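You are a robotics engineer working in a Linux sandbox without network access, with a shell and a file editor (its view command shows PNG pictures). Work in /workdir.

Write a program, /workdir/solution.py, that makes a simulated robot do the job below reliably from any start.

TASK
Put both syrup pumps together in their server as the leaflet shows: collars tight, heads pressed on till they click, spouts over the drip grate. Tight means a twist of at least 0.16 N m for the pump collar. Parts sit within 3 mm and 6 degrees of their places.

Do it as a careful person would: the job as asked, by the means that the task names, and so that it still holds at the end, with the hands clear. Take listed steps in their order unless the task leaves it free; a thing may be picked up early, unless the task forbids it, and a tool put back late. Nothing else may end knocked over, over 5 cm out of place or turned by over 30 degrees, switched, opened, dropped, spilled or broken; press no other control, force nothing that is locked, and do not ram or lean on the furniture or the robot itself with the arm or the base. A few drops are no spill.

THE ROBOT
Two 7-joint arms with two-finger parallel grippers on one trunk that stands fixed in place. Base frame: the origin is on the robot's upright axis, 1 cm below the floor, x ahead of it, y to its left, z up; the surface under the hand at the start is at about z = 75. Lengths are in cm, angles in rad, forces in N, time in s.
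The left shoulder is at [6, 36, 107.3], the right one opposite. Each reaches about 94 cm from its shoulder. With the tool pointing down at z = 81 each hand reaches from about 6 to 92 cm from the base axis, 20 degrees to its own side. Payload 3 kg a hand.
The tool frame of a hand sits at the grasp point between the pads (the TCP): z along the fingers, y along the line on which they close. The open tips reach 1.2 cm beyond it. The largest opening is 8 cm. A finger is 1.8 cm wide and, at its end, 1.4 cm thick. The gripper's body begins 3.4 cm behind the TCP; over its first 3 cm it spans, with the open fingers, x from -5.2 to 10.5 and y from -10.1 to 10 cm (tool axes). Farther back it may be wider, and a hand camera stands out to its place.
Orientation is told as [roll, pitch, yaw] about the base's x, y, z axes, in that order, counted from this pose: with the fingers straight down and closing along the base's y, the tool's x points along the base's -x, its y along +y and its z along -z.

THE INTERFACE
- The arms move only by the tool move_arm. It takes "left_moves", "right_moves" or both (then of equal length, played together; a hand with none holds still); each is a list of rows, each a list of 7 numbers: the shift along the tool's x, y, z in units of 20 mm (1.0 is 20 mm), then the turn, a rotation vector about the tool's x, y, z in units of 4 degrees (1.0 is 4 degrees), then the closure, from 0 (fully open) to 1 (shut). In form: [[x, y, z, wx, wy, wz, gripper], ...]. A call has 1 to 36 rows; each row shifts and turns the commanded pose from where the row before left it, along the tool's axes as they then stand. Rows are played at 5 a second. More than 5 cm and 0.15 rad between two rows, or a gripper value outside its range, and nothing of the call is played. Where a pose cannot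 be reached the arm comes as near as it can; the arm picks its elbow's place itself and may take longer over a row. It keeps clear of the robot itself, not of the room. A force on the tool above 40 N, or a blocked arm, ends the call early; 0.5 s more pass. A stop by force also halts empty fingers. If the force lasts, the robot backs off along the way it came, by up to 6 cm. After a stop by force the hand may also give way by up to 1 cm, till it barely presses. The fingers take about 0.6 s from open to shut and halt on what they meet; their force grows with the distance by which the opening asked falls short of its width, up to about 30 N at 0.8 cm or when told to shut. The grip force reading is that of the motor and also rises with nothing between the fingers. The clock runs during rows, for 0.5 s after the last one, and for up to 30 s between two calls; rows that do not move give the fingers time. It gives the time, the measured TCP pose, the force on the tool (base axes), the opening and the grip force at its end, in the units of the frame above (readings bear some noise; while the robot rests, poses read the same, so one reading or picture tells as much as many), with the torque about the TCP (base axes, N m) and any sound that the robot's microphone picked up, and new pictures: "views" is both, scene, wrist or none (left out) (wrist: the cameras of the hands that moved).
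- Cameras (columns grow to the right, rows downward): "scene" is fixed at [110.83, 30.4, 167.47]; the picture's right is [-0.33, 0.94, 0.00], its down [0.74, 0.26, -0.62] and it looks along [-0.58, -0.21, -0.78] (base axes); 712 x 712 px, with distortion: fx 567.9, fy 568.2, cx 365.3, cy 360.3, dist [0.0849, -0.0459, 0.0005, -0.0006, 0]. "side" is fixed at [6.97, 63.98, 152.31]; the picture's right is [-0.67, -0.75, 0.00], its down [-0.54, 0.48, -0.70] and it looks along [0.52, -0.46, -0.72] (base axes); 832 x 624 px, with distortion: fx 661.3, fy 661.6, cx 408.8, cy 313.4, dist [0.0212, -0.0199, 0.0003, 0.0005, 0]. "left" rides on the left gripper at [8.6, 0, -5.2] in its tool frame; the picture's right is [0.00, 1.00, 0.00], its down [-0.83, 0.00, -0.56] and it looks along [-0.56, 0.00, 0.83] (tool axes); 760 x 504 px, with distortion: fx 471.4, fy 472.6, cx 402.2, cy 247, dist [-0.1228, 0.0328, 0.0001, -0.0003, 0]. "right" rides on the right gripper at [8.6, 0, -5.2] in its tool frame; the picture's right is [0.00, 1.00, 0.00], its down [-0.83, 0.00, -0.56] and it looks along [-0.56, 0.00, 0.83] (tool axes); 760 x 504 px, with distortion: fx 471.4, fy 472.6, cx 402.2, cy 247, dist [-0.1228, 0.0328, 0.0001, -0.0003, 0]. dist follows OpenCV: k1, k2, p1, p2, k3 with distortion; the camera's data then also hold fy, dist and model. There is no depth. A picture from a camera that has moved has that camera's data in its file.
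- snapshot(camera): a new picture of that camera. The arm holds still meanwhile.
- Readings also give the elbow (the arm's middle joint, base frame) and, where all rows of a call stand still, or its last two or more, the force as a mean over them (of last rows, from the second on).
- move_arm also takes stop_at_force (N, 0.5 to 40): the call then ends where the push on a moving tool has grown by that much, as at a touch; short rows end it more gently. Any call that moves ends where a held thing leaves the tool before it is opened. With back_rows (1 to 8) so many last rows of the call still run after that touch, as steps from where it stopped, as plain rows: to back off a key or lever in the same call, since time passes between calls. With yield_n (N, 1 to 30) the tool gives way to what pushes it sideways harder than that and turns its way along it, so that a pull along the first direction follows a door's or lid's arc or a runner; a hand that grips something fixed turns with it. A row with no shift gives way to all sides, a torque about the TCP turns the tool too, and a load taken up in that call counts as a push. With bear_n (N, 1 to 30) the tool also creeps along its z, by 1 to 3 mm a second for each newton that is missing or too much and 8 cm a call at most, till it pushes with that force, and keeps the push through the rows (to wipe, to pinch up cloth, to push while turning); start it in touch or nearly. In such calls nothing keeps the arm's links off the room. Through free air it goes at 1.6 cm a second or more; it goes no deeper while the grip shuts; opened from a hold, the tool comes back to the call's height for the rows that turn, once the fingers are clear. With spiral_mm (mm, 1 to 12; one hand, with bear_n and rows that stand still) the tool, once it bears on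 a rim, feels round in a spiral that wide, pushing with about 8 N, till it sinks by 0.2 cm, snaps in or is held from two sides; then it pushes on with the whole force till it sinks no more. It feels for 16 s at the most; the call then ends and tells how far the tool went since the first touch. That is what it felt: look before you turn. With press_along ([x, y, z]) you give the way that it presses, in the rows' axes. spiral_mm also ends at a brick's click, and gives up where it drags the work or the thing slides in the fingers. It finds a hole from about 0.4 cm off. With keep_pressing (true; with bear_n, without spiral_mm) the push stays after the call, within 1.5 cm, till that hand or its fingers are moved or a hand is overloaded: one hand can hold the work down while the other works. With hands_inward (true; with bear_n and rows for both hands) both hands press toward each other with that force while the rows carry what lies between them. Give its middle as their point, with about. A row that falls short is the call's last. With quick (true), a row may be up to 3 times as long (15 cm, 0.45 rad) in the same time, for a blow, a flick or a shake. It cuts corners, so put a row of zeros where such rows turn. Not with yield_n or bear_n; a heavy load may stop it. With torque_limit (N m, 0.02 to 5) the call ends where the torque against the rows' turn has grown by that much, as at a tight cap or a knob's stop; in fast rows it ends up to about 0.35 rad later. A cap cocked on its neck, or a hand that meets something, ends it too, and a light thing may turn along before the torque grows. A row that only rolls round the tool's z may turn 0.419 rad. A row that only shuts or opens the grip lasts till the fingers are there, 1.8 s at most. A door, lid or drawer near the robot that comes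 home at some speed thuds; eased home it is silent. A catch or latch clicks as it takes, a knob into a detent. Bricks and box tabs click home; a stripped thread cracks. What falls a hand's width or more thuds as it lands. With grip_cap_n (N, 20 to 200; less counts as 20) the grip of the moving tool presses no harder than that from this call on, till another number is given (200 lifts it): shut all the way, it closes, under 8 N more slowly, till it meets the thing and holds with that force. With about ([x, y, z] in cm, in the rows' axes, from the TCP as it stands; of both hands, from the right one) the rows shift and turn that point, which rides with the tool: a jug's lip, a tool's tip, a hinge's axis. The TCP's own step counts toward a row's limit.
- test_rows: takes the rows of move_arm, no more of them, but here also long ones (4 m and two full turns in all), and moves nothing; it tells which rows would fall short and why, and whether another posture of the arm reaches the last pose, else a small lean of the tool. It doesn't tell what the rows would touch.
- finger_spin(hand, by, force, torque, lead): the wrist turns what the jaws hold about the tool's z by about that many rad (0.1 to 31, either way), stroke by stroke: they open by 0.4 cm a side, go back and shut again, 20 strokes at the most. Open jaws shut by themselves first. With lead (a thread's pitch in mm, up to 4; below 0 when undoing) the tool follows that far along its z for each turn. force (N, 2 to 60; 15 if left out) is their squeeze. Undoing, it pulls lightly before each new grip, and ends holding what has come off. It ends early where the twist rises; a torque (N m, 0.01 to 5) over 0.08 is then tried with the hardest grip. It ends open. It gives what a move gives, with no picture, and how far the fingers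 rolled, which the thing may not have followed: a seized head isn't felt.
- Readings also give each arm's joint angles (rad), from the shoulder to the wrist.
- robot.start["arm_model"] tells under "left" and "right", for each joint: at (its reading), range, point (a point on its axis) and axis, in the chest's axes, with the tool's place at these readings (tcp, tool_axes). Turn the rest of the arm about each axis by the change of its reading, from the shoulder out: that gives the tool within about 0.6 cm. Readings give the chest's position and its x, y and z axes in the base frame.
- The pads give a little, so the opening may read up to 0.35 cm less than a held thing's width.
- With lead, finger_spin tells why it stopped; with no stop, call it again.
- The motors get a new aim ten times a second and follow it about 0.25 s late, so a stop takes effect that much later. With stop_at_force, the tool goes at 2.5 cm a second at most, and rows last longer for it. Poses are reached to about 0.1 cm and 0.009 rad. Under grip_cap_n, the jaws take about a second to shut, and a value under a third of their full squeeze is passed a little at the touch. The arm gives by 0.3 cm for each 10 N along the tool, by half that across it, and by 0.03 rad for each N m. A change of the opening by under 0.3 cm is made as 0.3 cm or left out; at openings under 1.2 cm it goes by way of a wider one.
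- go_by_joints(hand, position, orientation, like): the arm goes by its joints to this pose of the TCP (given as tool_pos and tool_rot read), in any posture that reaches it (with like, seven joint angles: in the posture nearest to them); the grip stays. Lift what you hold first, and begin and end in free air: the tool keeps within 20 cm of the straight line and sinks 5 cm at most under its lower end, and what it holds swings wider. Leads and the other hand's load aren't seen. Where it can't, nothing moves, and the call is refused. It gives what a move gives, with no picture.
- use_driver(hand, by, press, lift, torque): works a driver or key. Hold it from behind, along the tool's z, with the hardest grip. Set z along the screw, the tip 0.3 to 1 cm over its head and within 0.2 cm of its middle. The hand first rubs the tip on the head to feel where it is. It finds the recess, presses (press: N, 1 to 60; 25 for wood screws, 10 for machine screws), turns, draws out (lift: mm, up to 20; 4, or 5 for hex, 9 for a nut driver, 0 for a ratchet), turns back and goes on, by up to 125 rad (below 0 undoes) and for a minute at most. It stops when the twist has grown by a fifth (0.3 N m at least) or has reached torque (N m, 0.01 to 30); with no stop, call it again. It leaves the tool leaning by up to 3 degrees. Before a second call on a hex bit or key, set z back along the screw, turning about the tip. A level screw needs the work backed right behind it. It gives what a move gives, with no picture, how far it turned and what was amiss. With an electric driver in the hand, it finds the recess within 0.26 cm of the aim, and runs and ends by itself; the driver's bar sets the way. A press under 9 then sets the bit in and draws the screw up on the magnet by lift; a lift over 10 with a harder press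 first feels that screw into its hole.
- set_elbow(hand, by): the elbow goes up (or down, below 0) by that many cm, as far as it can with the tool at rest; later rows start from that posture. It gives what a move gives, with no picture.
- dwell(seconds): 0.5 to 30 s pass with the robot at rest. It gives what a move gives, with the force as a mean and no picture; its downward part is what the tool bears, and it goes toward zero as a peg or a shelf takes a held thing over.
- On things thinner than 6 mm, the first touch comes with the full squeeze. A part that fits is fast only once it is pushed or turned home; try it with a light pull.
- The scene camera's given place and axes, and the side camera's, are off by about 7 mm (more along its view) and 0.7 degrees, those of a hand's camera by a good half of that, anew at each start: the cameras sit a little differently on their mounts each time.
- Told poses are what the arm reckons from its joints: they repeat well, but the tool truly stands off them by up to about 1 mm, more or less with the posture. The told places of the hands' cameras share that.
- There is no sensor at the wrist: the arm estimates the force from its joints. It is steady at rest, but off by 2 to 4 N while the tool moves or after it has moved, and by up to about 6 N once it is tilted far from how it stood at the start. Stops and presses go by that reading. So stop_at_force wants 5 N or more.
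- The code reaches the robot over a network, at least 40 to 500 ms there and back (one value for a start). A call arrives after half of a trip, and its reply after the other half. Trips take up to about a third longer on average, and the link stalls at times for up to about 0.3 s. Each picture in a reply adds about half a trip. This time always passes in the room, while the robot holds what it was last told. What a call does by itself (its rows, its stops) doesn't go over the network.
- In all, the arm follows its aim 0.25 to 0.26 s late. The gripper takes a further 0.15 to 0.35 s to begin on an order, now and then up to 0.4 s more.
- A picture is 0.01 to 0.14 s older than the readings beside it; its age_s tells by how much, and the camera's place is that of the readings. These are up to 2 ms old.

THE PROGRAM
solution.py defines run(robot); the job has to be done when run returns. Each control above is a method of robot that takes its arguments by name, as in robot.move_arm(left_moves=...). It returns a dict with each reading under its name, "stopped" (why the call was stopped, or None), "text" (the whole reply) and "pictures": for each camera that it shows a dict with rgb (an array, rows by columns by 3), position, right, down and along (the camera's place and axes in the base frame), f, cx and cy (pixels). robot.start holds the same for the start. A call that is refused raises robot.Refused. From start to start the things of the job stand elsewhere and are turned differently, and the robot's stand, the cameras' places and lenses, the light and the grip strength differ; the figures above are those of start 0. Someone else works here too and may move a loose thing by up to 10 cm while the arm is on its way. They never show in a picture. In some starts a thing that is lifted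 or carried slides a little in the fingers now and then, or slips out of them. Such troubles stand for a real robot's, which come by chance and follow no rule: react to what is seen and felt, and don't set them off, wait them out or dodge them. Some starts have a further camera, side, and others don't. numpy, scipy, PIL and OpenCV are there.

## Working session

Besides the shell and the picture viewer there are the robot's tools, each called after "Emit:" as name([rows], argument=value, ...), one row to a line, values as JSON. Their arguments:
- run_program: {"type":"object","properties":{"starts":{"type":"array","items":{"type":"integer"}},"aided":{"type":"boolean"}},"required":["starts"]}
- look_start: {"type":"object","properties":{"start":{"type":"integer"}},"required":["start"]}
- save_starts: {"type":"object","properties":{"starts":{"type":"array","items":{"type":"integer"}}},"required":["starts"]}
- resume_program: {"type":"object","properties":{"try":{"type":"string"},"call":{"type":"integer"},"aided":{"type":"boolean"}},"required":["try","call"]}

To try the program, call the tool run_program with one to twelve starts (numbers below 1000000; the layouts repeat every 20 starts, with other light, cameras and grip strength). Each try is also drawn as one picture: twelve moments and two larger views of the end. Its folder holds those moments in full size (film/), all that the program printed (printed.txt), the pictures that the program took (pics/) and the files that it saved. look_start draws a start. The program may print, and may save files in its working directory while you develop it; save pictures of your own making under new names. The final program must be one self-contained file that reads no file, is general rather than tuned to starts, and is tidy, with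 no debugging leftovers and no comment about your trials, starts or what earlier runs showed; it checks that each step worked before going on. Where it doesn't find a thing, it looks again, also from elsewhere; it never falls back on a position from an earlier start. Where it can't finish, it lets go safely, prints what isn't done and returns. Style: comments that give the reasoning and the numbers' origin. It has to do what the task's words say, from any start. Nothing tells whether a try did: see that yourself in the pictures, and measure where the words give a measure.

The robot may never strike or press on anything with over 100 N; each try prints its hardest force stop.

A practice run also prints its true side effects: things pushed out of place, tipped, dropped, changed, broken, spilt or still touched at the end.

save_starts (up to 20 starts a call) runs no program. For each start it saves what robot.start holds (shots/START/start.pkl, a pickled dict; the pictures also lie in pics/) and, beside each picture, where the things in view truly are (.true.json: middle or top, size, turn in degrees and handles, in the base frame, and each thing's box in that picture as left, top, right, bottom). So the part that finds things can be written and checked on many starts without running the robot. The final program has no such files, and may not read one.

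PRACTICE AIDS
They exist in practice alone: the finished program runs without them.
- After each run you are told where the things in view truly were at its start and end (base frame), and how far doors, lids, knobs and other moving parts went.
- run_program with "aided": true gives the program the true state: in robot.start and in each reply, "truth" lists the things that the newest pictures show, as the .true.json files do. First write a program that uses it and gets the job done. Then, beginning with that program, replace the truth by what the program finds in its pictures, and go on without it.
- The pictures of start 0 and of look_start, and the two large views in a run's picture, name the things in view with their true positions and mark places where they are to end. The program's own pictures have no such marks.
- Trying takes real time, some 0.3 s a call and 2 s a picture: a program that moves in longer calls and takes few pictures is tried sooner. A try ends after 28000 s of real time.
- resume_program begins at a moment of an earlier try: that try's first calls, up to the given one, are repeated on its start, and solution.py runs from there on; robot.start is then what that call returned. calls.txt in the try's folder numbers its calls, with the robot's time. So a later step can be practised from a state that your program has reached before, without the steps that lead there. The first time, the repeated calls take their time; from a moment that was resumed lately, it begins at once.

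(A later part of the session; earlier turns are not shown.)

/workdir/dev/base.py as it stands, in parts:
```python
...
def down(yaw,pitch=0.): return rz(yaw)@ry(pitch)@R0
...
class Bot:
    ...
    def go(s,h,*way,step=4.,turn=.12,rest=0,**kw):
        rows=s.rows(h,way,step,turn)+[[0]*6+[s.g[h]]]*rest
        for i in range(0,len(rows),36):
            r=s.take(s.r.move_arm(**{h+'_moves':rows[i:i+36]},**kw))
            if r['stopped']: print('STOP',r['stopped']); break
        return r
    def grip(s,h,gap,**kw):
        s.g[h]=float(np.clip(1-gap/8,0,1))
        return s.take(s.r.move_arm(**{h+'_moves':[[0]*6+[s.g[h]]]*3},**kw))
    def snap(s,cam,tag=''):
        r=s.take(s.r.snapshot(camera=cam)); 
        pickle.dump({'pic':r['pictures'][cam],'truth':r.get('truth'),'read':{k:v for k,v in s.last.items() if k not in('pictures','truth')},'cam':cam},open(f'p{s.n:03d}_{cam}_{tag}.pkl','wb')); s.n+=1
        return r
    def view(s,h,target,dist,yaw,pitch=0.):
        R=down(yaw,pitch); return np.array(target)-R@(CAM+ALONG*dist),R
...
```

Emit:
run_program(starts=[0], aided=true)

```text
start 0: the program ran to its end; ended at 64 s after 47 calls; force stops 0; side effects: none; picture: runs/002_start0/film.png
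truly, at the start (base frame, cm): syrup server middle [59.6, 9.2, 80.5], turned -168.0 degrees; drip grate middle [38.2, 4.5, 75.8], turned -94.0 degrees; pump barrel middle [67.1, 34.1, 80.7], turned -98.0 degrees; valve ball middle [63.7, -32.4, 75.7], turned 148.0 degrees; pump spring middle [40.9, -26.5, 77.2], turned 114.0 degrees; pump plunger middle [69.9, -5.6, 79.3], turned -154.0 degrees; pump barrel middle [60.7, 49.0, 80.7], turned -14.0 degrees; valve ball middle [74.5, -28.7, 75.7], turned -138.0 degrees; pump spring middle [37.4, -17.0, 77.2], turned 60.0 degrees; pump plunger middle [60.4, -19.9, 80.1], turned -174.0 degrees; pump collar middle [51.8, 27.7, 76.0], turned -71.0 degrees; pump head middle [41.1, 29.0, 76.3], turned 32.0 degrees; pump collar middle [48.9, 41.5, 76.0], turned -90.0 degrees; pump head middle [45.3, 49.5, 76.3], turned -105.0 degrees; drying board middle [55.2, -13.5, 75.9], turned -84.0 degrees; syrup pump leaflet middle [88.7, -10.6, 88.2], turned -93.0 degrees
truly, at the end (base frame, cm): syrup server middle [59.6, 9.2, 80.5], turned -168.0 degrees; drip grate middle [38.2, 4.5, 75.8], turned -94.0 degrees; pump barrel middle [67.1, 34.1, 80.7], turned -98.0 degrees; valve ball middle [63.7, -32.4, 75.7], turned 148.0 degrees; pump spring middle [40.9, -26.5, 77.2], turned 114.0 degrees; pump plunger middle [69.9, -5.6, 79.3], turned -154.0 degrees; pump barrel middle [60.7, 49.0, 80.7], turned -14.0 degrees; valve ball middle [74.5, -28.7, 75.7], turned -138.0 degrees; pump spring middle [37.4, -17.0, 77.2], turned 60.0 degrees; pump plunger middle [60.4, -19.9, 80.1], turned -174.0 degrees; pump collar middle [51.8, 27.7, 76.0], turned -71.0 degrees; pump head middle [41.1, 29.0, 76.3], turned 32.0 degrees; pump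 collar middle [48.9, 41.5, 76.0], turned -90.0 degrees; pump head middle [45.3, 49.5, 76.3], turned -105.0 degrees; drying board middle [55.2, -13.5, 75.9], turned -84.0 degrees; wrapped waffle middle [59.7, -48.0, 76.0], turned -5.0 degrees
, 84.5]}, {'name': 'pump collar', 'centre': [51.8, 27.7, 76.0], 'size': [4.6, 4.6, 2.2], 'yaw': -71.0, 'tilt': 0, 'foot_top_z': [74.9, 77.1]}, {'name': 'pump head', 'centre': [41.1, 29.0, 76.3], 'size': [3.4, 11.8, 2.8], 'yaw': 32.0, 'tilt': 1, 'foot_top_z': [74.8, 77.8]}, {'name': 'pump collar', 'centre': [48.9, 41.5, 76.0], 'size': [4.6, 4.6, 2.2], 'yaw': -90.0, 'tilt': 0, 'foot_top_z': [74.9, 77.1]}, {'name': 'pump head', 'centre': [45.3, 49.5, 76.3], 'size': [3.4, 11.8, 2.8], 'yaw': -105.0, 'tilt': 1, 'foot_top_z': [74.8, 77.8]}, {'name': 'drying board', 'centre': [55.2, -13.5, 75.9], 'size': [16.0, 20.0, 2.0], 'yaw': -84.0, 'tilt': 0, 'foot_top_z': [74.9, 76.9]}, {'name': 'syrup pump leaflet', 'centre': [88.7, -10.6, 88.2], 'size': [42.0, 19.3, 26.5], 'yaw': -93.0, 'tilt': 0, 'foot_top_z': [74.9, 101.5]}]
clock: 1.7
left_tool_pos: [59.0, 31.8, 112.43]
left_tool_rot: [0.0, 0.0, 0.002]
left_force: [0.4, 1.0, -0.4]
left_ft_torque: [-0.07, -0.02, 0.01]
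left_finger_gap: 8.01
left_grip_force: 0.2
left_joint angles: [0.07, -0.082, 0.009, 2.026, 0.0, 1.197, 0.08]
left_elbow: [11.59, 35.51, 139.49]
right_tool_pos: [59.57, -10.6, 104.57]
right_tool_rot: [-0.003, -0.555, -0.002]
right_force: [-0.7, 1.1, -0.8]
right_ft_torque: [-0.18, -0.05, 0.06]
right_finger_gap: 8.01
right_grip_force: 0.0
right_joint angles: [0.262, 0.003, 0.183, 2.293, -0.623, 0.408, 0.97]
right_elbow: [13.51, -32.39, 138.92]
right joints allow a turn about the tool's z of: [1.047, -4.538]
chest position: [-0.02, -0.01, 107.32]
chest axes: [[1.0, 0.0, 0.0001], [0.0, 1.0, 0.0002], [-0.0001, -0.0002, 1.0]] 0.7910375595092773
dict_keys(['stopped', 'text', 'taken', 'truth', 'pictures']) taken 1.956737756729126
clock: 22.5
left_tool_pos: [67.16, 29.9, 94.89]
left_tool_rot: [0.005, 0.592, -1.564]
left_force: [-1.2, -0.5, -0.9]
left_ft_torque: [0.16, 0.07, 0.33]
left_finger_gap: 8.01
left_grip_force: 0.0
left_joint angles: [0.206, 0.426, 0.045, 1.827, -0.656, 1.147, -0.96]
left_elbow: [26.0, 31.39, 132.69]
right_tool_pos: [50.08, -30.04, 109.95]
right_tool_rot: [-0.002, -0.002, 0.005]
right_force: [-1.2, 0.7, -2.0]
right_ft_torque: [-0.06, -0.18, 0.0]
right_finger_gap: 8.01
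right_grip_force: 0.1
right_joint angles: [-0.056, -0.339, 0.176, 2.353, 0.063, 1.122, 0.079]
right_elbow: [3.22, -34.4, 139.8]
left joints allow a turn about the tool's z of: [2.793, -3.142]
chest position: [-0.01, -0.0, 107.32]
chest axes: [[1.0, -0.0001, 0.0], [0.0001, 1.0, 0.0001], [0.0, -0.0001, 1.0]]
45.91199231147766 63.4
```

```bash
cd /workdir; ls runs/002_start0 runs/002_start0/pics | head -100 | tr '\n' ' '; head -c 600 runs/002_start0/printed.txt; head -5 runs/002_start0/calls.txt | cut -c1-300
cat > mont.py <<'E'
import sys,pickle,numpy as np,cv2
def load(f):
    if f.endswith('.pkl'): return pickle.load(open(f,'rb'))['pic']['rgb'][:,:,::-1].copy()
    return cv2.imread(f)
def mont(ims,out,cols=2,scale=1):
    if scale!=1: ims=[cv2.resize(i,None,fx=scale,fy=scale,interpolation=cv2.INTER_AREA if scale<1 else cv2.INTER_CUBIC) for i in ims]
    h=max(i.shape[0] for i in ims);w=max(i.shape[1] for i in ims)
    rows=(len(ims)+cols-1)//cols
    o=np.zeros((rows*h,cols*w,3),np.uint8)
    for k,i in enumerate(ims):
        if i.ndim==2: i=cv2.cvtColor(i,cv2.COLOR_GRAY2BGR)
        o[k//cols*h:k//cols*h+i.shape[0],k%cols*w:k%cols*w+i.shape[1]]=i
    cv2.imwrite(out,o)
if __name__=='__main__':
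    mont([load(f) for f in sys.argv[4:]],sys.argv[1],int(sys.argv[2]),float(sys.argv[3]))
E
python3 mont.py v/a.png 2 1 runs/002_start0/p00[0-5]*.pkl
```

```text
runs/002_start0: calls.txt film film.png p000_right_leaf.pkl p001_right_leaf.pkl p002_right_leaf.pkl p003_right_leaf.pkl p004_right_leaf.pkl p005_left_barrel.pkl p006_left_barrel.pkl p007_left_barrel.pkl p008_left_barrel.pkl p009_left_server.pkl p010_left_server.pkl p011_left_server.pkl p012_left_server.pkl p013_scene_.pkl p014_side_.pkl p015_left_head.pkl p016_left_head.pkl p017_left_collar.pkl p018_left_grate.pkl p019_right_spring.pkl p020_right_ball.pkl p021_right_plunger.pkl p022_right_plunger.pkl pics printed.txt solution.py  runs/002_start0/pics: 000_left.json 000_left.png 000_right.json 000_right.png 000_scene.json 000_scene.png 000_side.json 000_side.png 002_right.json 002_right.png 004_right.json 004_right.png 007_right.json 007_right.png 009_right.json 009_right.png 011_right.json 011_right.png 015_left.json 015_left.png 017_left.json 017_left.png 020_left.json 020_left.png 022_left.json 022_left.png 024_left.json 024_left.png 027_left.json 027_left.png 029_left.json 029_left.png 032_left.json 032_left.png 033_scene.json 033_scene.png 034_side.json 034_side.png 038_left.json 038_left.png 040_left.json 040_left.png 043_left.json 043_left.png 045_left.json 045_left.png 049_right.json 049_right.png 052_right.json 052_right.png 054_right.json 054_right.png 057_right.json 057_right.png /workdir/runs/002_start0 3.13.15 (main, Aug  5 2026, 12:25:43) [GCC 15.3.0] 2 ['Refused', 'start']
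[{'name': 'syrup server', 'centre': [59.6, 9.2, 80.5], 'size': [23.6, 19.4, 11.2], 'yaw': -168.0, 'tilt': 0, 'foot_top_z': [74.9, 86.1]}, {'name': 'drip grate', 'centre': [38.2, 4.5, 75.8], 'size': [20.0, 5.6, 1.8], 'yaw': -94.0, 'tilt': 0, 'foot_top_z': [74.9, 76.7]}, {'name': 'pump barrel', 'centre': [67.1, 34.1, 80.7], 'size': [8.8, 8.8, 11.6], 'yaw': -98.0, 'tilt': 0, 'foot_top_z': [74.9, 86.5]}, {'name': 'valve ball', 'centre': [63.7, -32.4, 75.7], 'size': [1.6, 1.6, 1.6], 'yaw': 148.0, 'til1 1.7 s move_arm
2 1.8 s snapshot
3 3.8 s move_arm
4 4.0 s snapshot
5 6.0 s move_arm
```

View /workdir/v/a.png

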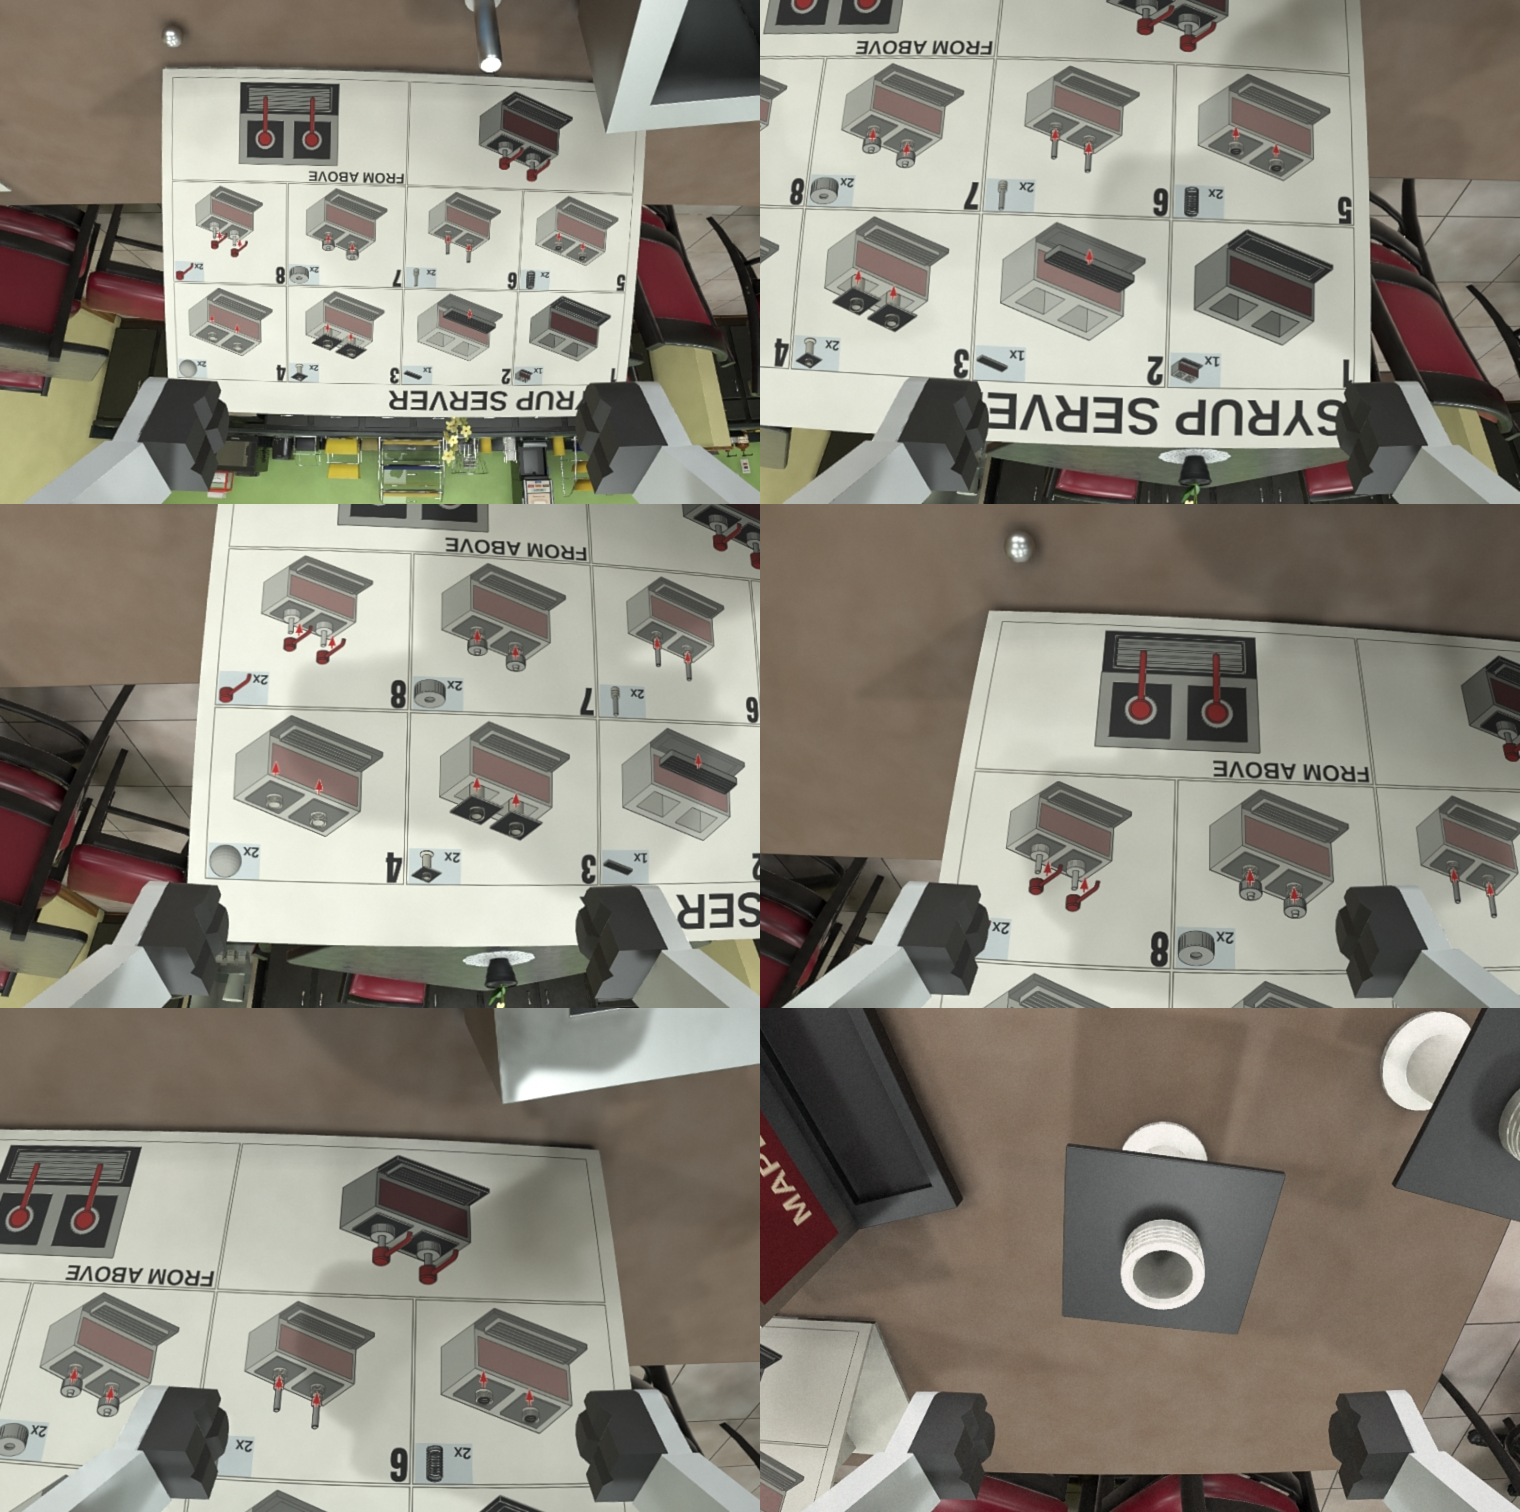

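```bash
cd /workdir; python3 mont.py v/a.png 2 1 runs/002_start0/p00[789]*.pkl runs/002_start0/p01[012]*.pkl; python3 mont.py v/b.png 2 1 runs/002_start0/p01[56789]*.pkl runs/002_start0/p022*.pkl
```

```text
(no output)
```

View /workdir/v/a.png

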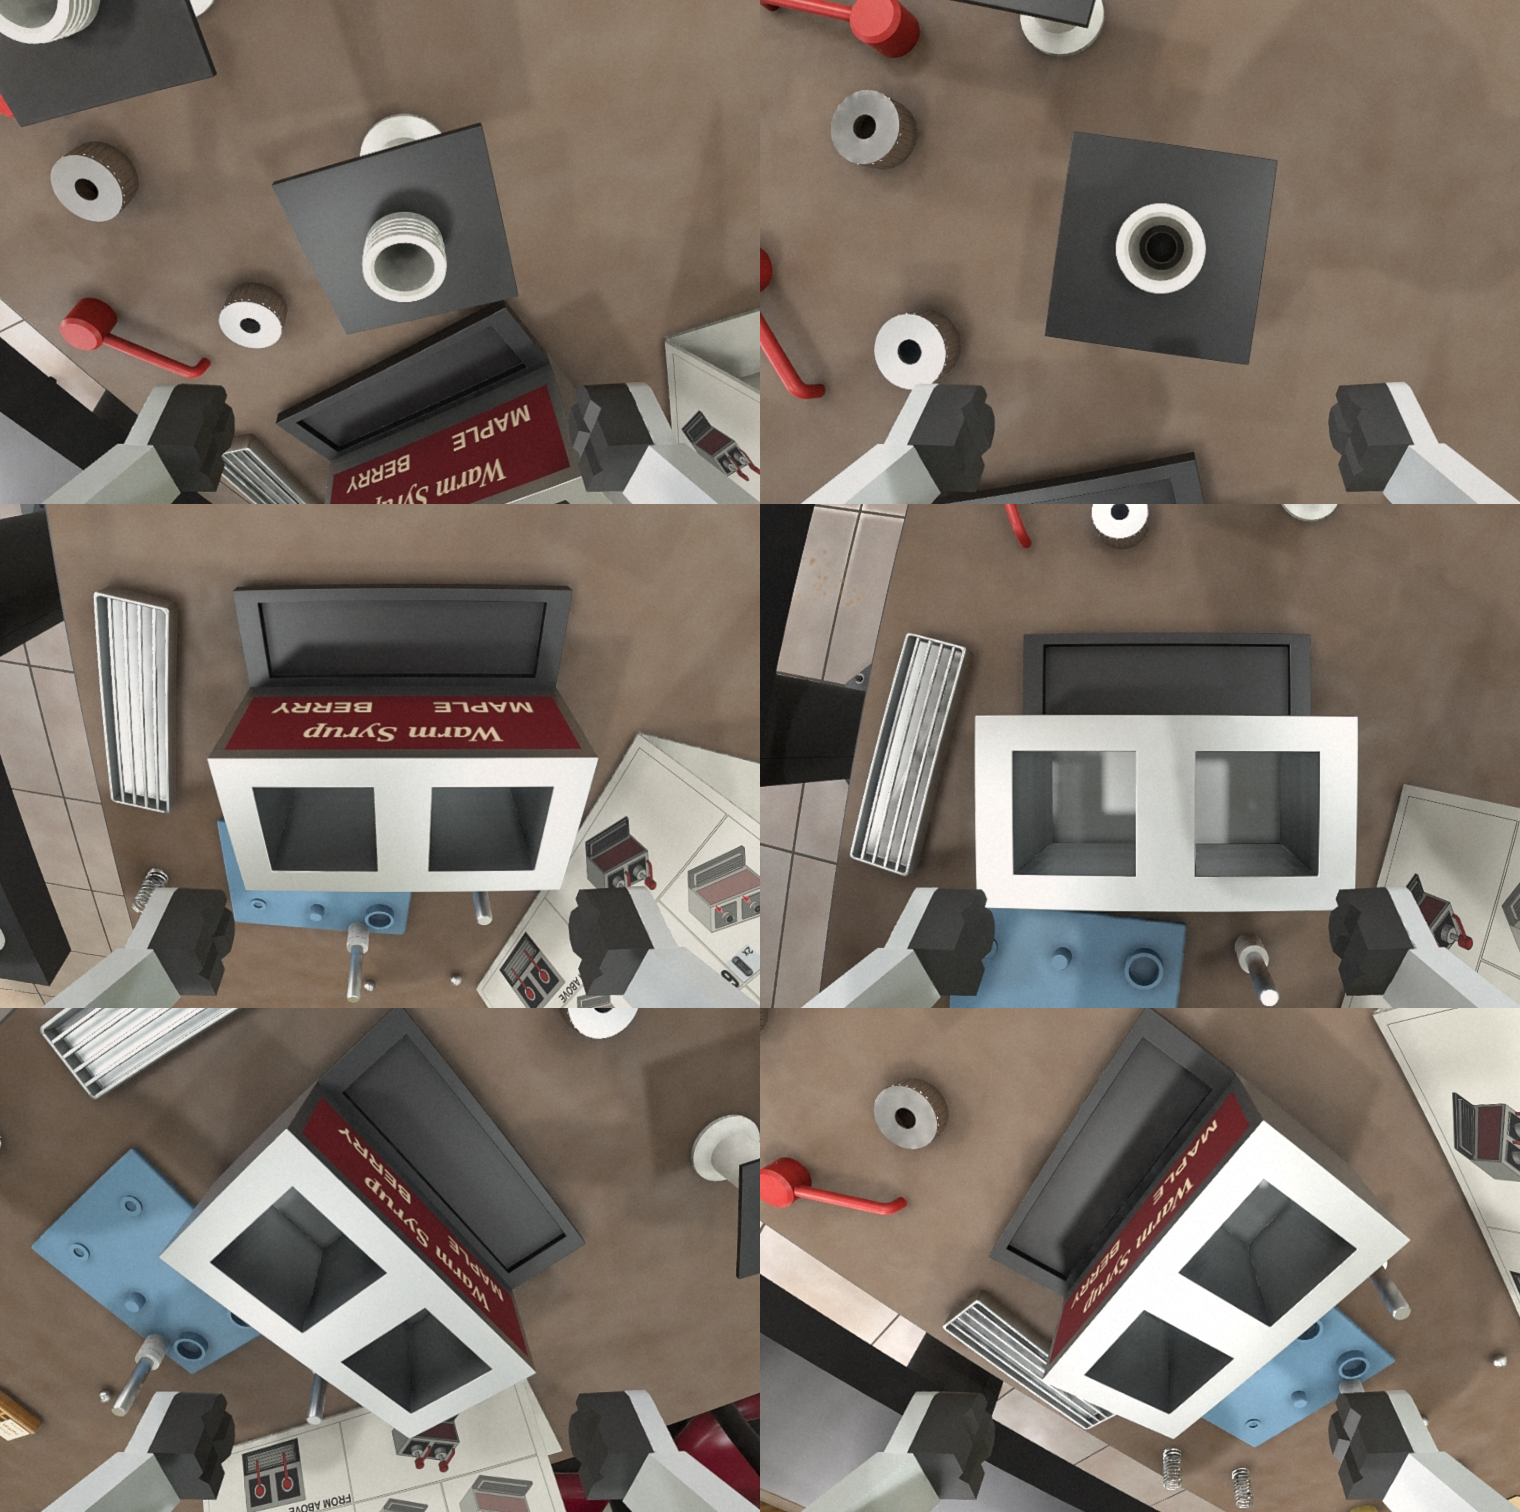

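View /workdir/v/b.png

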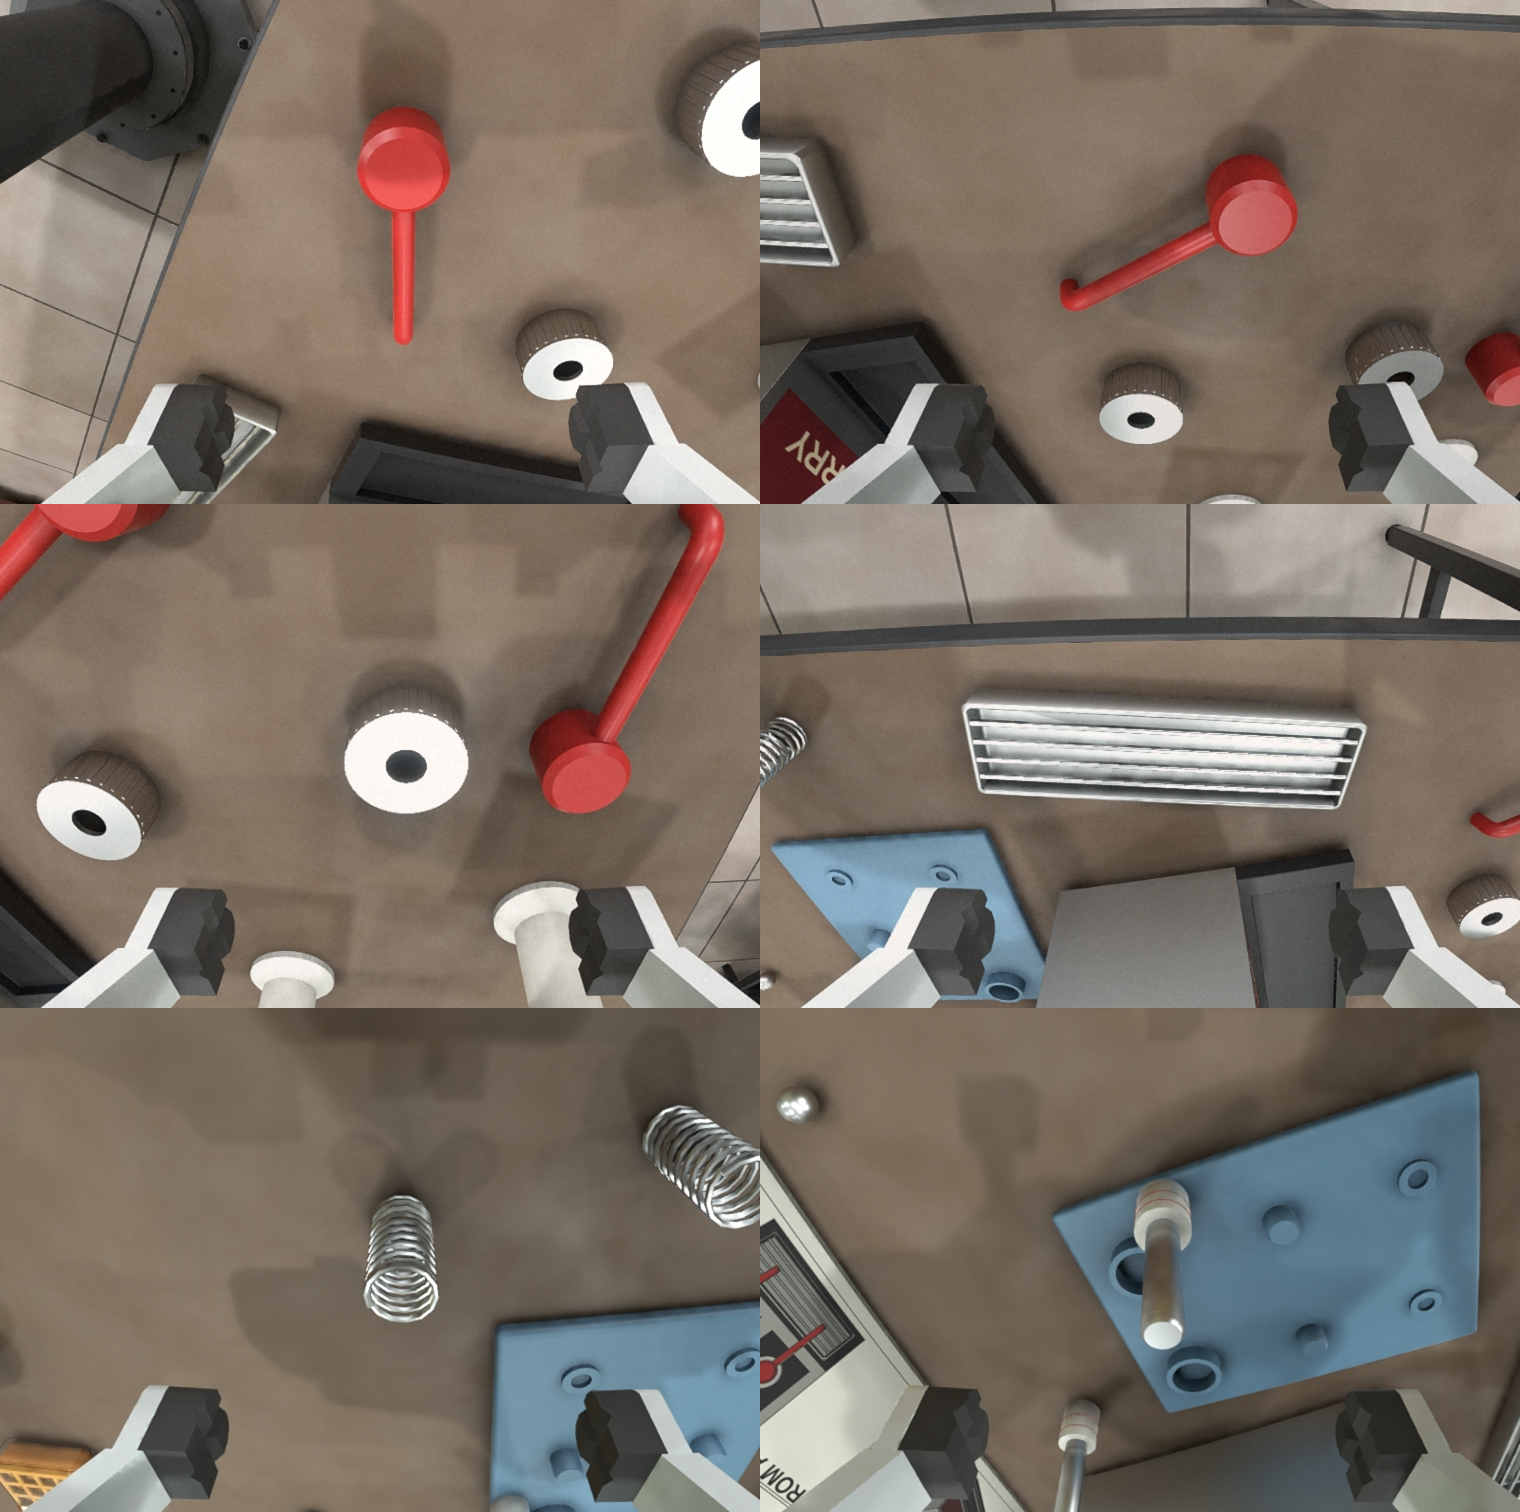

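```bash
cd /workdir; cat > camlib.py <<'E'
import numpy as np,cv2,pickle,glob
from scipy.spatial.transform import Rotation as Rot
from scipy.optimize import least_squares
R0=np.diag([-1.,1.,-1.])
class Cam:
    def __init__(s,pic,corr=np.zeros(6)):
        s.pic=pic; s.rgb=pic['rgb']; s.K=np.array([[pic['f'],0,pic['cx']],[0,pic['fy'],pic['cy']],[0,0,1]]); s.D=np.array(pic['dist'],float)
        R=np.array([pic['right'],pic['down'],pic['along']]).T; U,_,V=np.linalg.svd(R); s.R0=U@V; s.p0=np.array(pic['position']); s.set(corr)
    def set(s,c):
        s.p=s.p0+s.R0@c[:3]; s.R=s.R0@Rot.from_rotvec(c[3:6]).as_matrix(); return s
    def proj(s,P):
        c=(np.asarray(P,float)-s.p)@s.R; x=c[...,0]/c[...,2]; y=c[...,1]/c[...,2]; r=x*x+y*y; k1,k2,p1,p2,k3=s.D
        g=1+r*(k1+r*(k2+r*k3))
        return np.stack([s.K[0,0]*(x*g+2*p1*x*y+p2*(r+2*x*x))+s.K[0,2],s.K[1,1]*(y*g+p1*(r+2*y*y)+2*p2*x*y)+s.K[1,2]],-1)
    def crays(s,uv):
        n=cv2.undistortPointsIter(np.asarray(uv,float).reshape(-1,1,2),s.K,s.D,None,None,(3,50,1e-10)).reshape(-1,2)
        d=np.c_[n,np.ones(len(n))]; return d/np.linalg.norm(d,axis=1)[:,None]
    def rays(s,uv): return s.crays(uv)@s.R.T
    def onz(s,uv,z):
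        d=s.rays(uv); return s.p+d*((z-s.p[2])/d[:,2])[:,None]
    def ortho(s,o,ex,ey,w,h,ppc,grid=True):
        a,b=np.meshgrid(np.arange(w[0]*ppc,w[1]*ppc)/ppc,np.arange(h[1]*ppc,h[0]*ppc,-1)/ppc)
        uv=s.proj(np.array(o)+a[...,None]*np.array(ex)+b[...,None]*np.array(ey)).astype(np.float32)
        im=cv2.remap(s.rgb[:,:,::-1].copy(),uv[...,0],uv[...,1],cv2.INTER_CUBIC)
        if grid:
            g=im.copy()
            for x in range(int(np.ceil(w[0])),int(w[1])+1):
                u=int(round((x-w[0])*ppc)); cv2.line(g,(u,0),(u,9999),(0,255,0),1); cv2.putText(im,str(x),(u+2,12),0,.4,(0,255,255),1)
            for y in range(int(np.ceil(h[0])),int(h[1])+1):
                v=int(round((h[1]-y)*ppc)); cv2.line(g,(0,v),(9999,v),(0,255,0),1); cv2.putText(im,str(y),(2,v-2),0,.4,(0,255,255),1)
            im=cv2.addWeighted(im,.75,g,.25,0)
        return im
def ld(f): return pickle.load(open(f,'rb'))
def toolpose(read,h): return np.array(read[h+'_tool_pos']),Rot.from_euler('xyz',read[h+'_tool_rot']).as_matrix()@R0
def siftcal(cams):
    sift=cv2.SIFT_create(contrastThreshold=0.02); F=[]
    for c in cams:
        m=np.full(c.rgb.shape[:2],255,np.uint8); m[360:,:260]=0; m[360:,540:]=0
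        k,d=sift.detectAndCompute(cv2.cvtColor(c.rgb,cv2.COLOR_RGB2GRAY),m); F.append((c.crays([np.array(x.pt)-0.25 for x in k]),d))
    M=[]
    def err(i,j,a,b):
        A=a@cams[i].R.T;B=b@cams[j].R.T;t=cams[j].p-cams[i].p;t/=np.linalg.norm(t)
        n=np.cross(t,A);m=np.cross(t,B); return 470*np.sum(n*B,1)/np.sqrt((n**2).sum(1)+(m**2).sum(1))
    for i in range(len(cams)):
        for j in range(i):
            ms=[m for m,n in cv2.BFMatcher().knnMatch(F[i][1],F[j][1],k=2) if m.distance<.75*n.distance]
            if not ms: continue
            a=F[i][0][[m.queryIdx for m in ms]];b=F[j][0][[m.trainIdx for m in ms]]
            ok=abs(err(i,j,a,b))<15
            if ok.sum()>3: M.append((i,j,a[ok][:60],b[ok][:60]))
    def res(c):
        for k in cams:k.set(c)
        return np.concatenate([err(*m) for m in M]+[c[:3]/.4,c[3:]/.007])
    c=np.zeros(6)
    for fs in (3,1,.4): c=least_squares(res,c,loss='cauchy',f_scale=fs,x_scale=[1,1,1,.02,.02,.02]).x
    r=res(c); print('matches',len(r),'med',np.median(abs(r)),c[:3].round(3),np.degrees(c[3:]).round(3)); return c
E
python3 - <<'E'
from camlib import *
from mont import mont
C={}
for h in('left','right'):
    C[h]=siftcal([Cam(ld(f)['pic']) for f in sorted(glob.glob(f'runs/002_start0/p*_{h}_*.pkl'))])
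pickle.dump(C,open('cal0.pkl','wb'))
a=np.radians(-168);ex=np.array([np.cos(a),np.sin(a),0]);ey=np.array([-ex[1],ex[0],0])
c=Cam(ld('runs/002_start0/p010_left_server.pkl')['pic'],C['left'])
c2=Cam(ld('runs/002_start0/p009_left_server.pkl')['pic'],C['left'])
cv2.imwrite('v/a.png',np.vstack([c.ortho([59.6,9.2,86.1],ex,ey,(-13,13),(-3,10.5),50),c2.ortho([59.6,9.2,76.1],ex,ey,(-13,13),(-10.5,-1),50)]))
ims=[]
for s in range(12):
    d=ld(f'shots/{s}/start.pkl')
    for h in('left','right'):
        p=d['pictures'][h]; P,R=toolpose(d,h)
        if h=='left':print(s,((p['position']-P)@R).round(2),(p['along']@R).round(3),p['f'],p['cx'],p['cy'],p['dist'],d['chest position'],d['left_tool_pos'],d['right_tool_pos'])
        ims.append(p['rgb'][330:])
mont(ims,'v/b.png',4,.5)
E
```

```text
matches 408 med 2.117678515344923 [-0.005  0.063 -0.508] [ 0.134 -0.328  0.193]
matches 731 med 0.21458998124056242 [-0.024  0.146 -0.03 ] [-0.107 -0.009 -0.411]
0 [ 8.67  0.07 -5.2 ] [-0.561  0.001  0.828] 471.4 402.2 247.0 [-1.228e-01  3.280e-02  1.000e-04 -3.000e-04  0.000e+00] [-0.01, 0.01, 107.32] [59.01, 31.82, 112.41] [59.19, -21.78, 105.14]
1 [ 8.67  0.07 -5.21] [-0.562  0.     0.827] 471.4 402.2 247.0 [-1.228e-01  3.280e-02  1.000e-04 -3.000e-04  0.000e+00] [0.01, -0.01, 107.28] [50.76, 43.08, 110.81] [58.22, -5.65, 111.9]
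2 [ 8.67  0.09 -5.2 ] [-0.562 -0.002  0.827] 471.4 402.2 247.0 [-1.228e-01  3.280e-02  1.000e-04 -3.000e-04  0.000e+00] [-0.0, 0.01, 107.32] [48.49, 47.66, 112.32] [53.22, -1.45, 102.97]
3 [ 8.68  0.09 -5.2 ] [-0.562 -0.     0.827] 471.4 402.2 247.0 [-1.228e-01  3.280e-02  1.000e-04 -3.000e-04  0.000e+00] [-0.0, -0.0, 107.31] [65.6, 15.79, 106.51] [57.06, -33.17, 110.0]
4 [ 8.67  0.07 -5.19] [-0.562  0.001  0.827] 471.4 402.2 247.0 [-1.228e-01  3.280e-02  1.000e-04 -3.000e-04  0.000e+00] [0.01, -0.01, 107.31] [53.61, 31.85, 108.64] [53.32, -10.99, 106.0]
5 [ 8.68  0.07 -5.18] [-0.562  0.001  0.827] 471.4 402.2 247.0 [-1.228e-01  3.280e-02  1.000e-04 -3.000e-04  0.000e+00] [0.01, 0.0, 107.31] [45.61, 28.47, 103.33] [65.28, -18.87, 108.27]
6 [ 8.66  0.07 -5.18] [-0.562 -0.002  0.827] 471.4 402.2 247.0 [-1.228e-01  3.280e-02  1.000e-04 -3.000e-04  0.000e+00] [-0.0, 0.0, 107.3] [41.69, 34.45, 107.66] [48.43, -3.63, 110.1]
7 [ 8.67  0.04 -5.19] [-0.563  0.002  0.827] 471.4 402.2 247.0 [-1.228e-01  3.280e-02  1.000e-04 -3.000e-04  0.000e+00] [0.02, -0.01, 107.31] [50.12, 26.03, 110.11] [49.05, -20.54, 105.56]
8 [ 8.65  0.09 -5.19] [-0.562  0.     0.827] 471.4 402.2 247.0 [-1.228e-01  3.280e-02  1.000e-04 -3.000e-04  0.000e+00] [-0.0, -0.0, 107.31] [63.87, 23.77, 108.48] [50.87, -22.23, 110.68]
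9 [ 8.67  0.09 -5.18] [-0.564 -0.     0.826] 471.4 402.2 247.0 [-1.228e-01  3.280e-02  1.000e-04 -3.000e-04  0.000e+00] [0.0, 0.0, 107.31] [41.95, 34.86, 109.21] [40.88, -3.85, 109.74]
10 [ 8.69  0.11 -5.2 ] [-0.562  0.     0.827] 471.4 402.2 247.0 [-1.228e-01  3.280e-02  1.000e-04 -3.000e-04  0.000e+00] [-0.01, 0.01, 107.32] [44.84, 37.33, 109.65] [55.84, -14.49, 103.83]
11 [ 8.69  0.07 -5.2 ] [-0.562  0.001  0.827] 471.4 402.2 247.0 [-1.228e-01  3.280e-02  1.000e-04 -3.000e-04  0.000e+00] [0.01, -0.01, 107.3] [42.98, 36.42, 112.16] [40.68, -5.67, 110.02]
```

View /workdir/v/a.png

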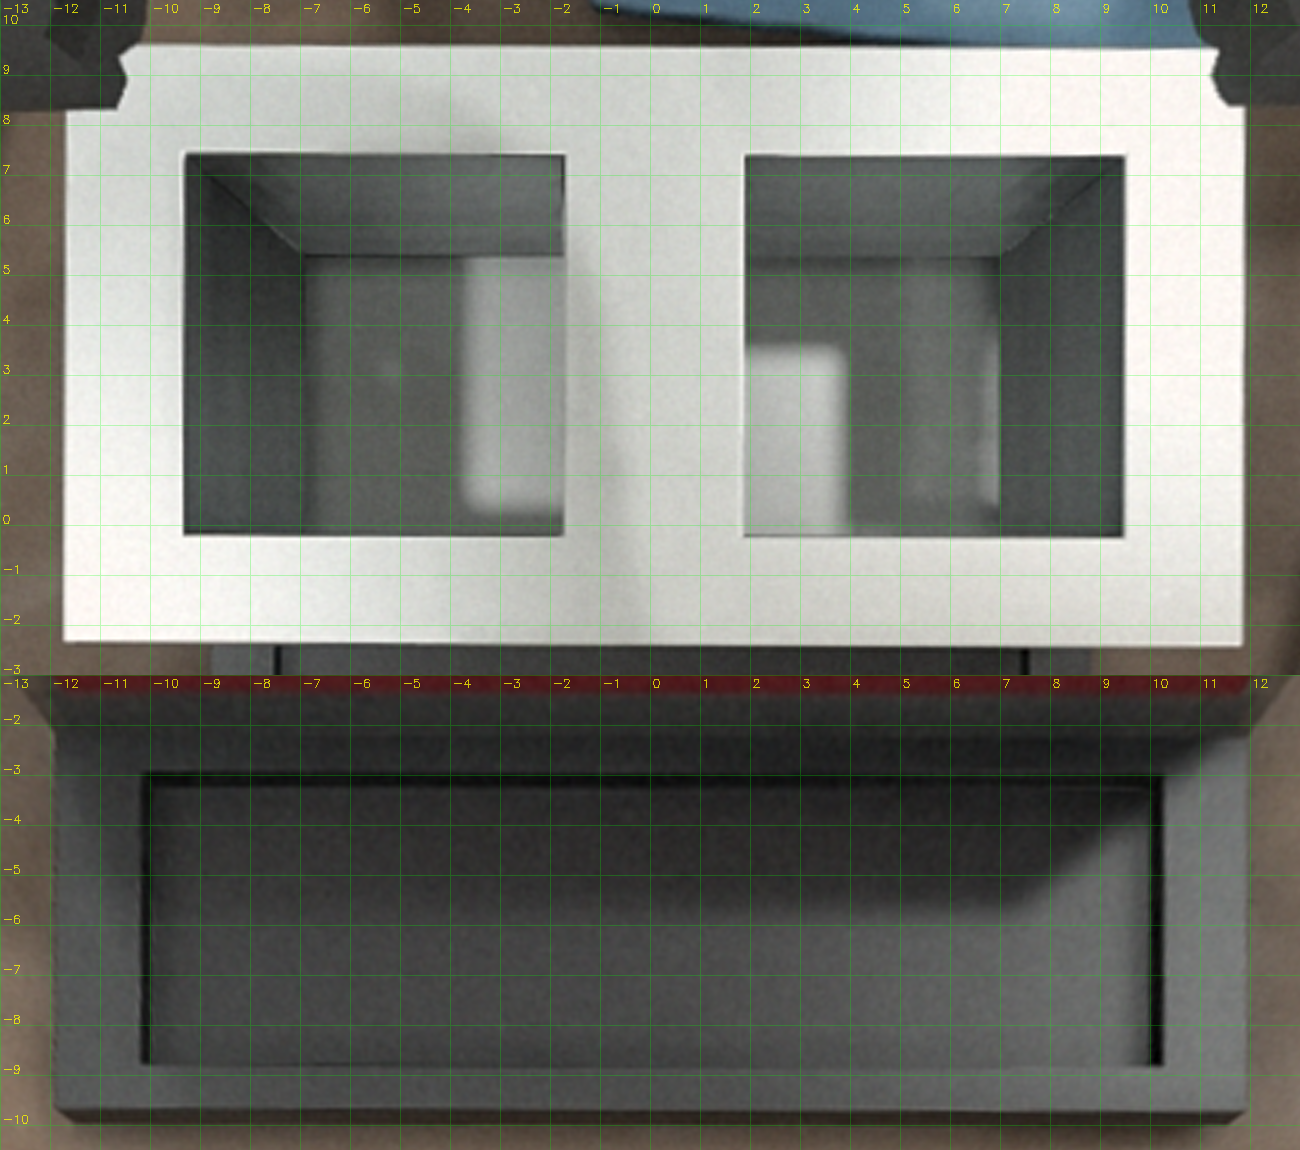

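View /workdir/v/b.png

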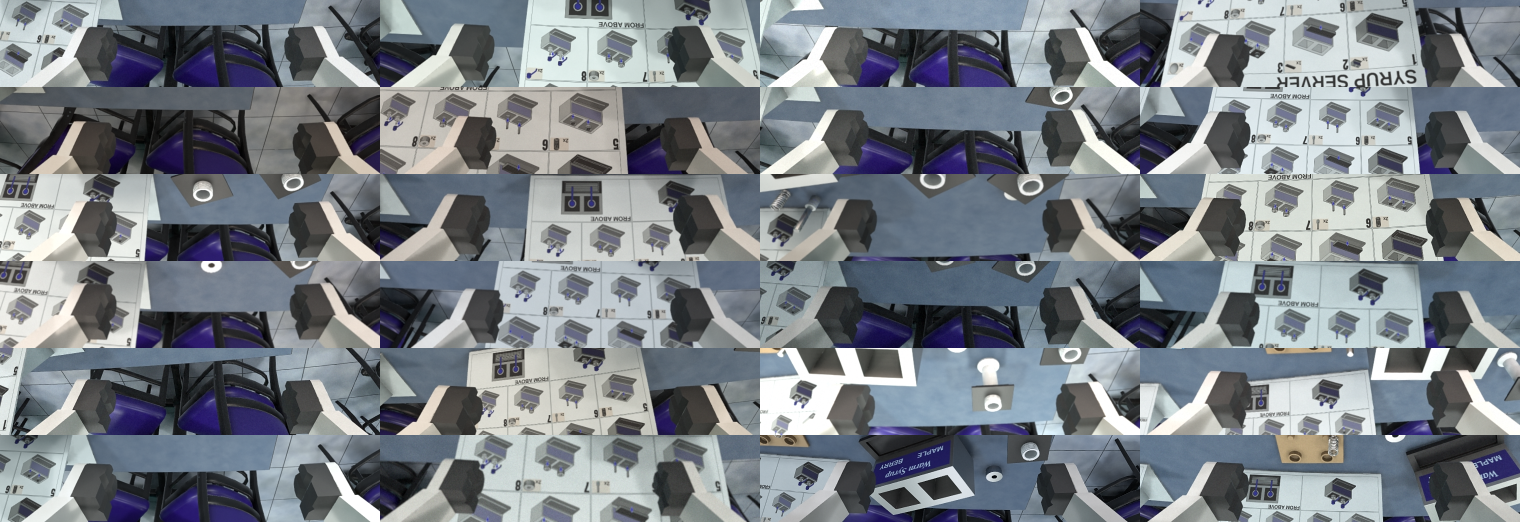

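```bash
cd /workdir; cat > dev/e2.py <<'E'
def show(b,h,tag):
    r=b.last
    print(tag,r['clock'],r[h+'_tool_pos'],r[h+'_tool_rot'],'F',r[h+'_force'],'T',r[h+'_ft_torque'],'gap',r[h+'_finger_gap'],r[h+'_grip_force'],r['stopped'],[l for l in r['text'].split('\n') if not l.startswith(('left','right','chest','clock'))])
def run(robot):
    b=Bot(robot)
    b.go('left',([52,22,105],down(0)))
    b.go('right',b.view('right',[50,22,112],36,np.pi/2,-0.975))
    for yaw in (0,-np.pi/4,-np.pi/2,-np.pi*.99):
        b.go('left',([52,22,105],down(yaw))); b.snap('right','hand')
    b.go('left',([52,22,105],down(-1)),([52,22,105],down(np.pi/2))); b.snap('right','hand')
    b.go('left',([52,22,100],down(0)))
    b.go('right',b.view('right',[47,22,119],46,np.pi/2,-0.975)); b.snap('right','hand')
    b.go('left',([52,22,112],down(-np.pi/2,-np.pi/2))); show(b,'left','horiz')
    b.go('right',b.view('right',[52,22,112],30,np.pi/2,-0.975)); b.snap('right','hand')
    b.go('left',([52,22,105],down(np.pi/2*0)))
    b.go('right',b.view('right',[50,22,106],22,np.pi/2,-0.975)); b.snap('right','hand')
    b.go('left',([52,22,105],down(np.pi/2))); b.grip('left',2.0); show(b,'left','gap2')
    b.go('right',b.view('right',[52,22,106],17,np.pi/2,-0.975)); b.snap('right','hand')
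    b.go('right',b.view('right',[52,22,104],24,np.pi/2,-0.975))
    Z=74.9
    for name,p,yaw,dz in (('barrel',[67.1,34.1,Z+11.2],-0.14,5),('collar',[48.9,41.5,Z+1.6],0,1),('head',[41.1-4.2*.53,29+4.2*.848,Z+1.8],np.radians(-58),1),('grate',[38.2+.56,4.5+8,Z+1.4],np.radians(-94),1)):
        p=np.array(p); R=down(yaw)
        b.grip('left',7.5)
        b.go('left',([p[0],p[1],103],R),(p+[0,0,4],R)); b.go('left',(p,R),stop_at_force=8); show(b,'left',name)
        b.grip('left',0); show(b,'left','held'); b.snap('left',name+'held')
        b.go('left',([p[0],p[1],103],R),([52,22,104+dz],down(0))); show(b,'left','up'); b.snap('right',name+'side'); b.snap('left',name+'held')
        if name!='grate':
            b.go('left',([52,22+2*dz,104+dz],down(-np.pi/2,-1.2))); b.snap('right',name+'under'); show(b,'left','under')
        b.go('left',([p[0],p[1],103],R),(p+[0,0,2],R)); b.go('left',(p,R),stop_at_force=8); show(b,'left','down')
        b.grip('left',7.5); b.go('left',([p[0],p[1],103],R))
    b.go('right',b.view('right',[86,-10.6,88],40,0,-0.55)); b.snap('right','leaf')
    b.go('right',b.view('right',[86,-10.6,88],40,0.8,-0.2)); b.snap('right','leaf')
E
cat dev/base.py dev/e2.py > solution.py
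```

```text
(no output)
```

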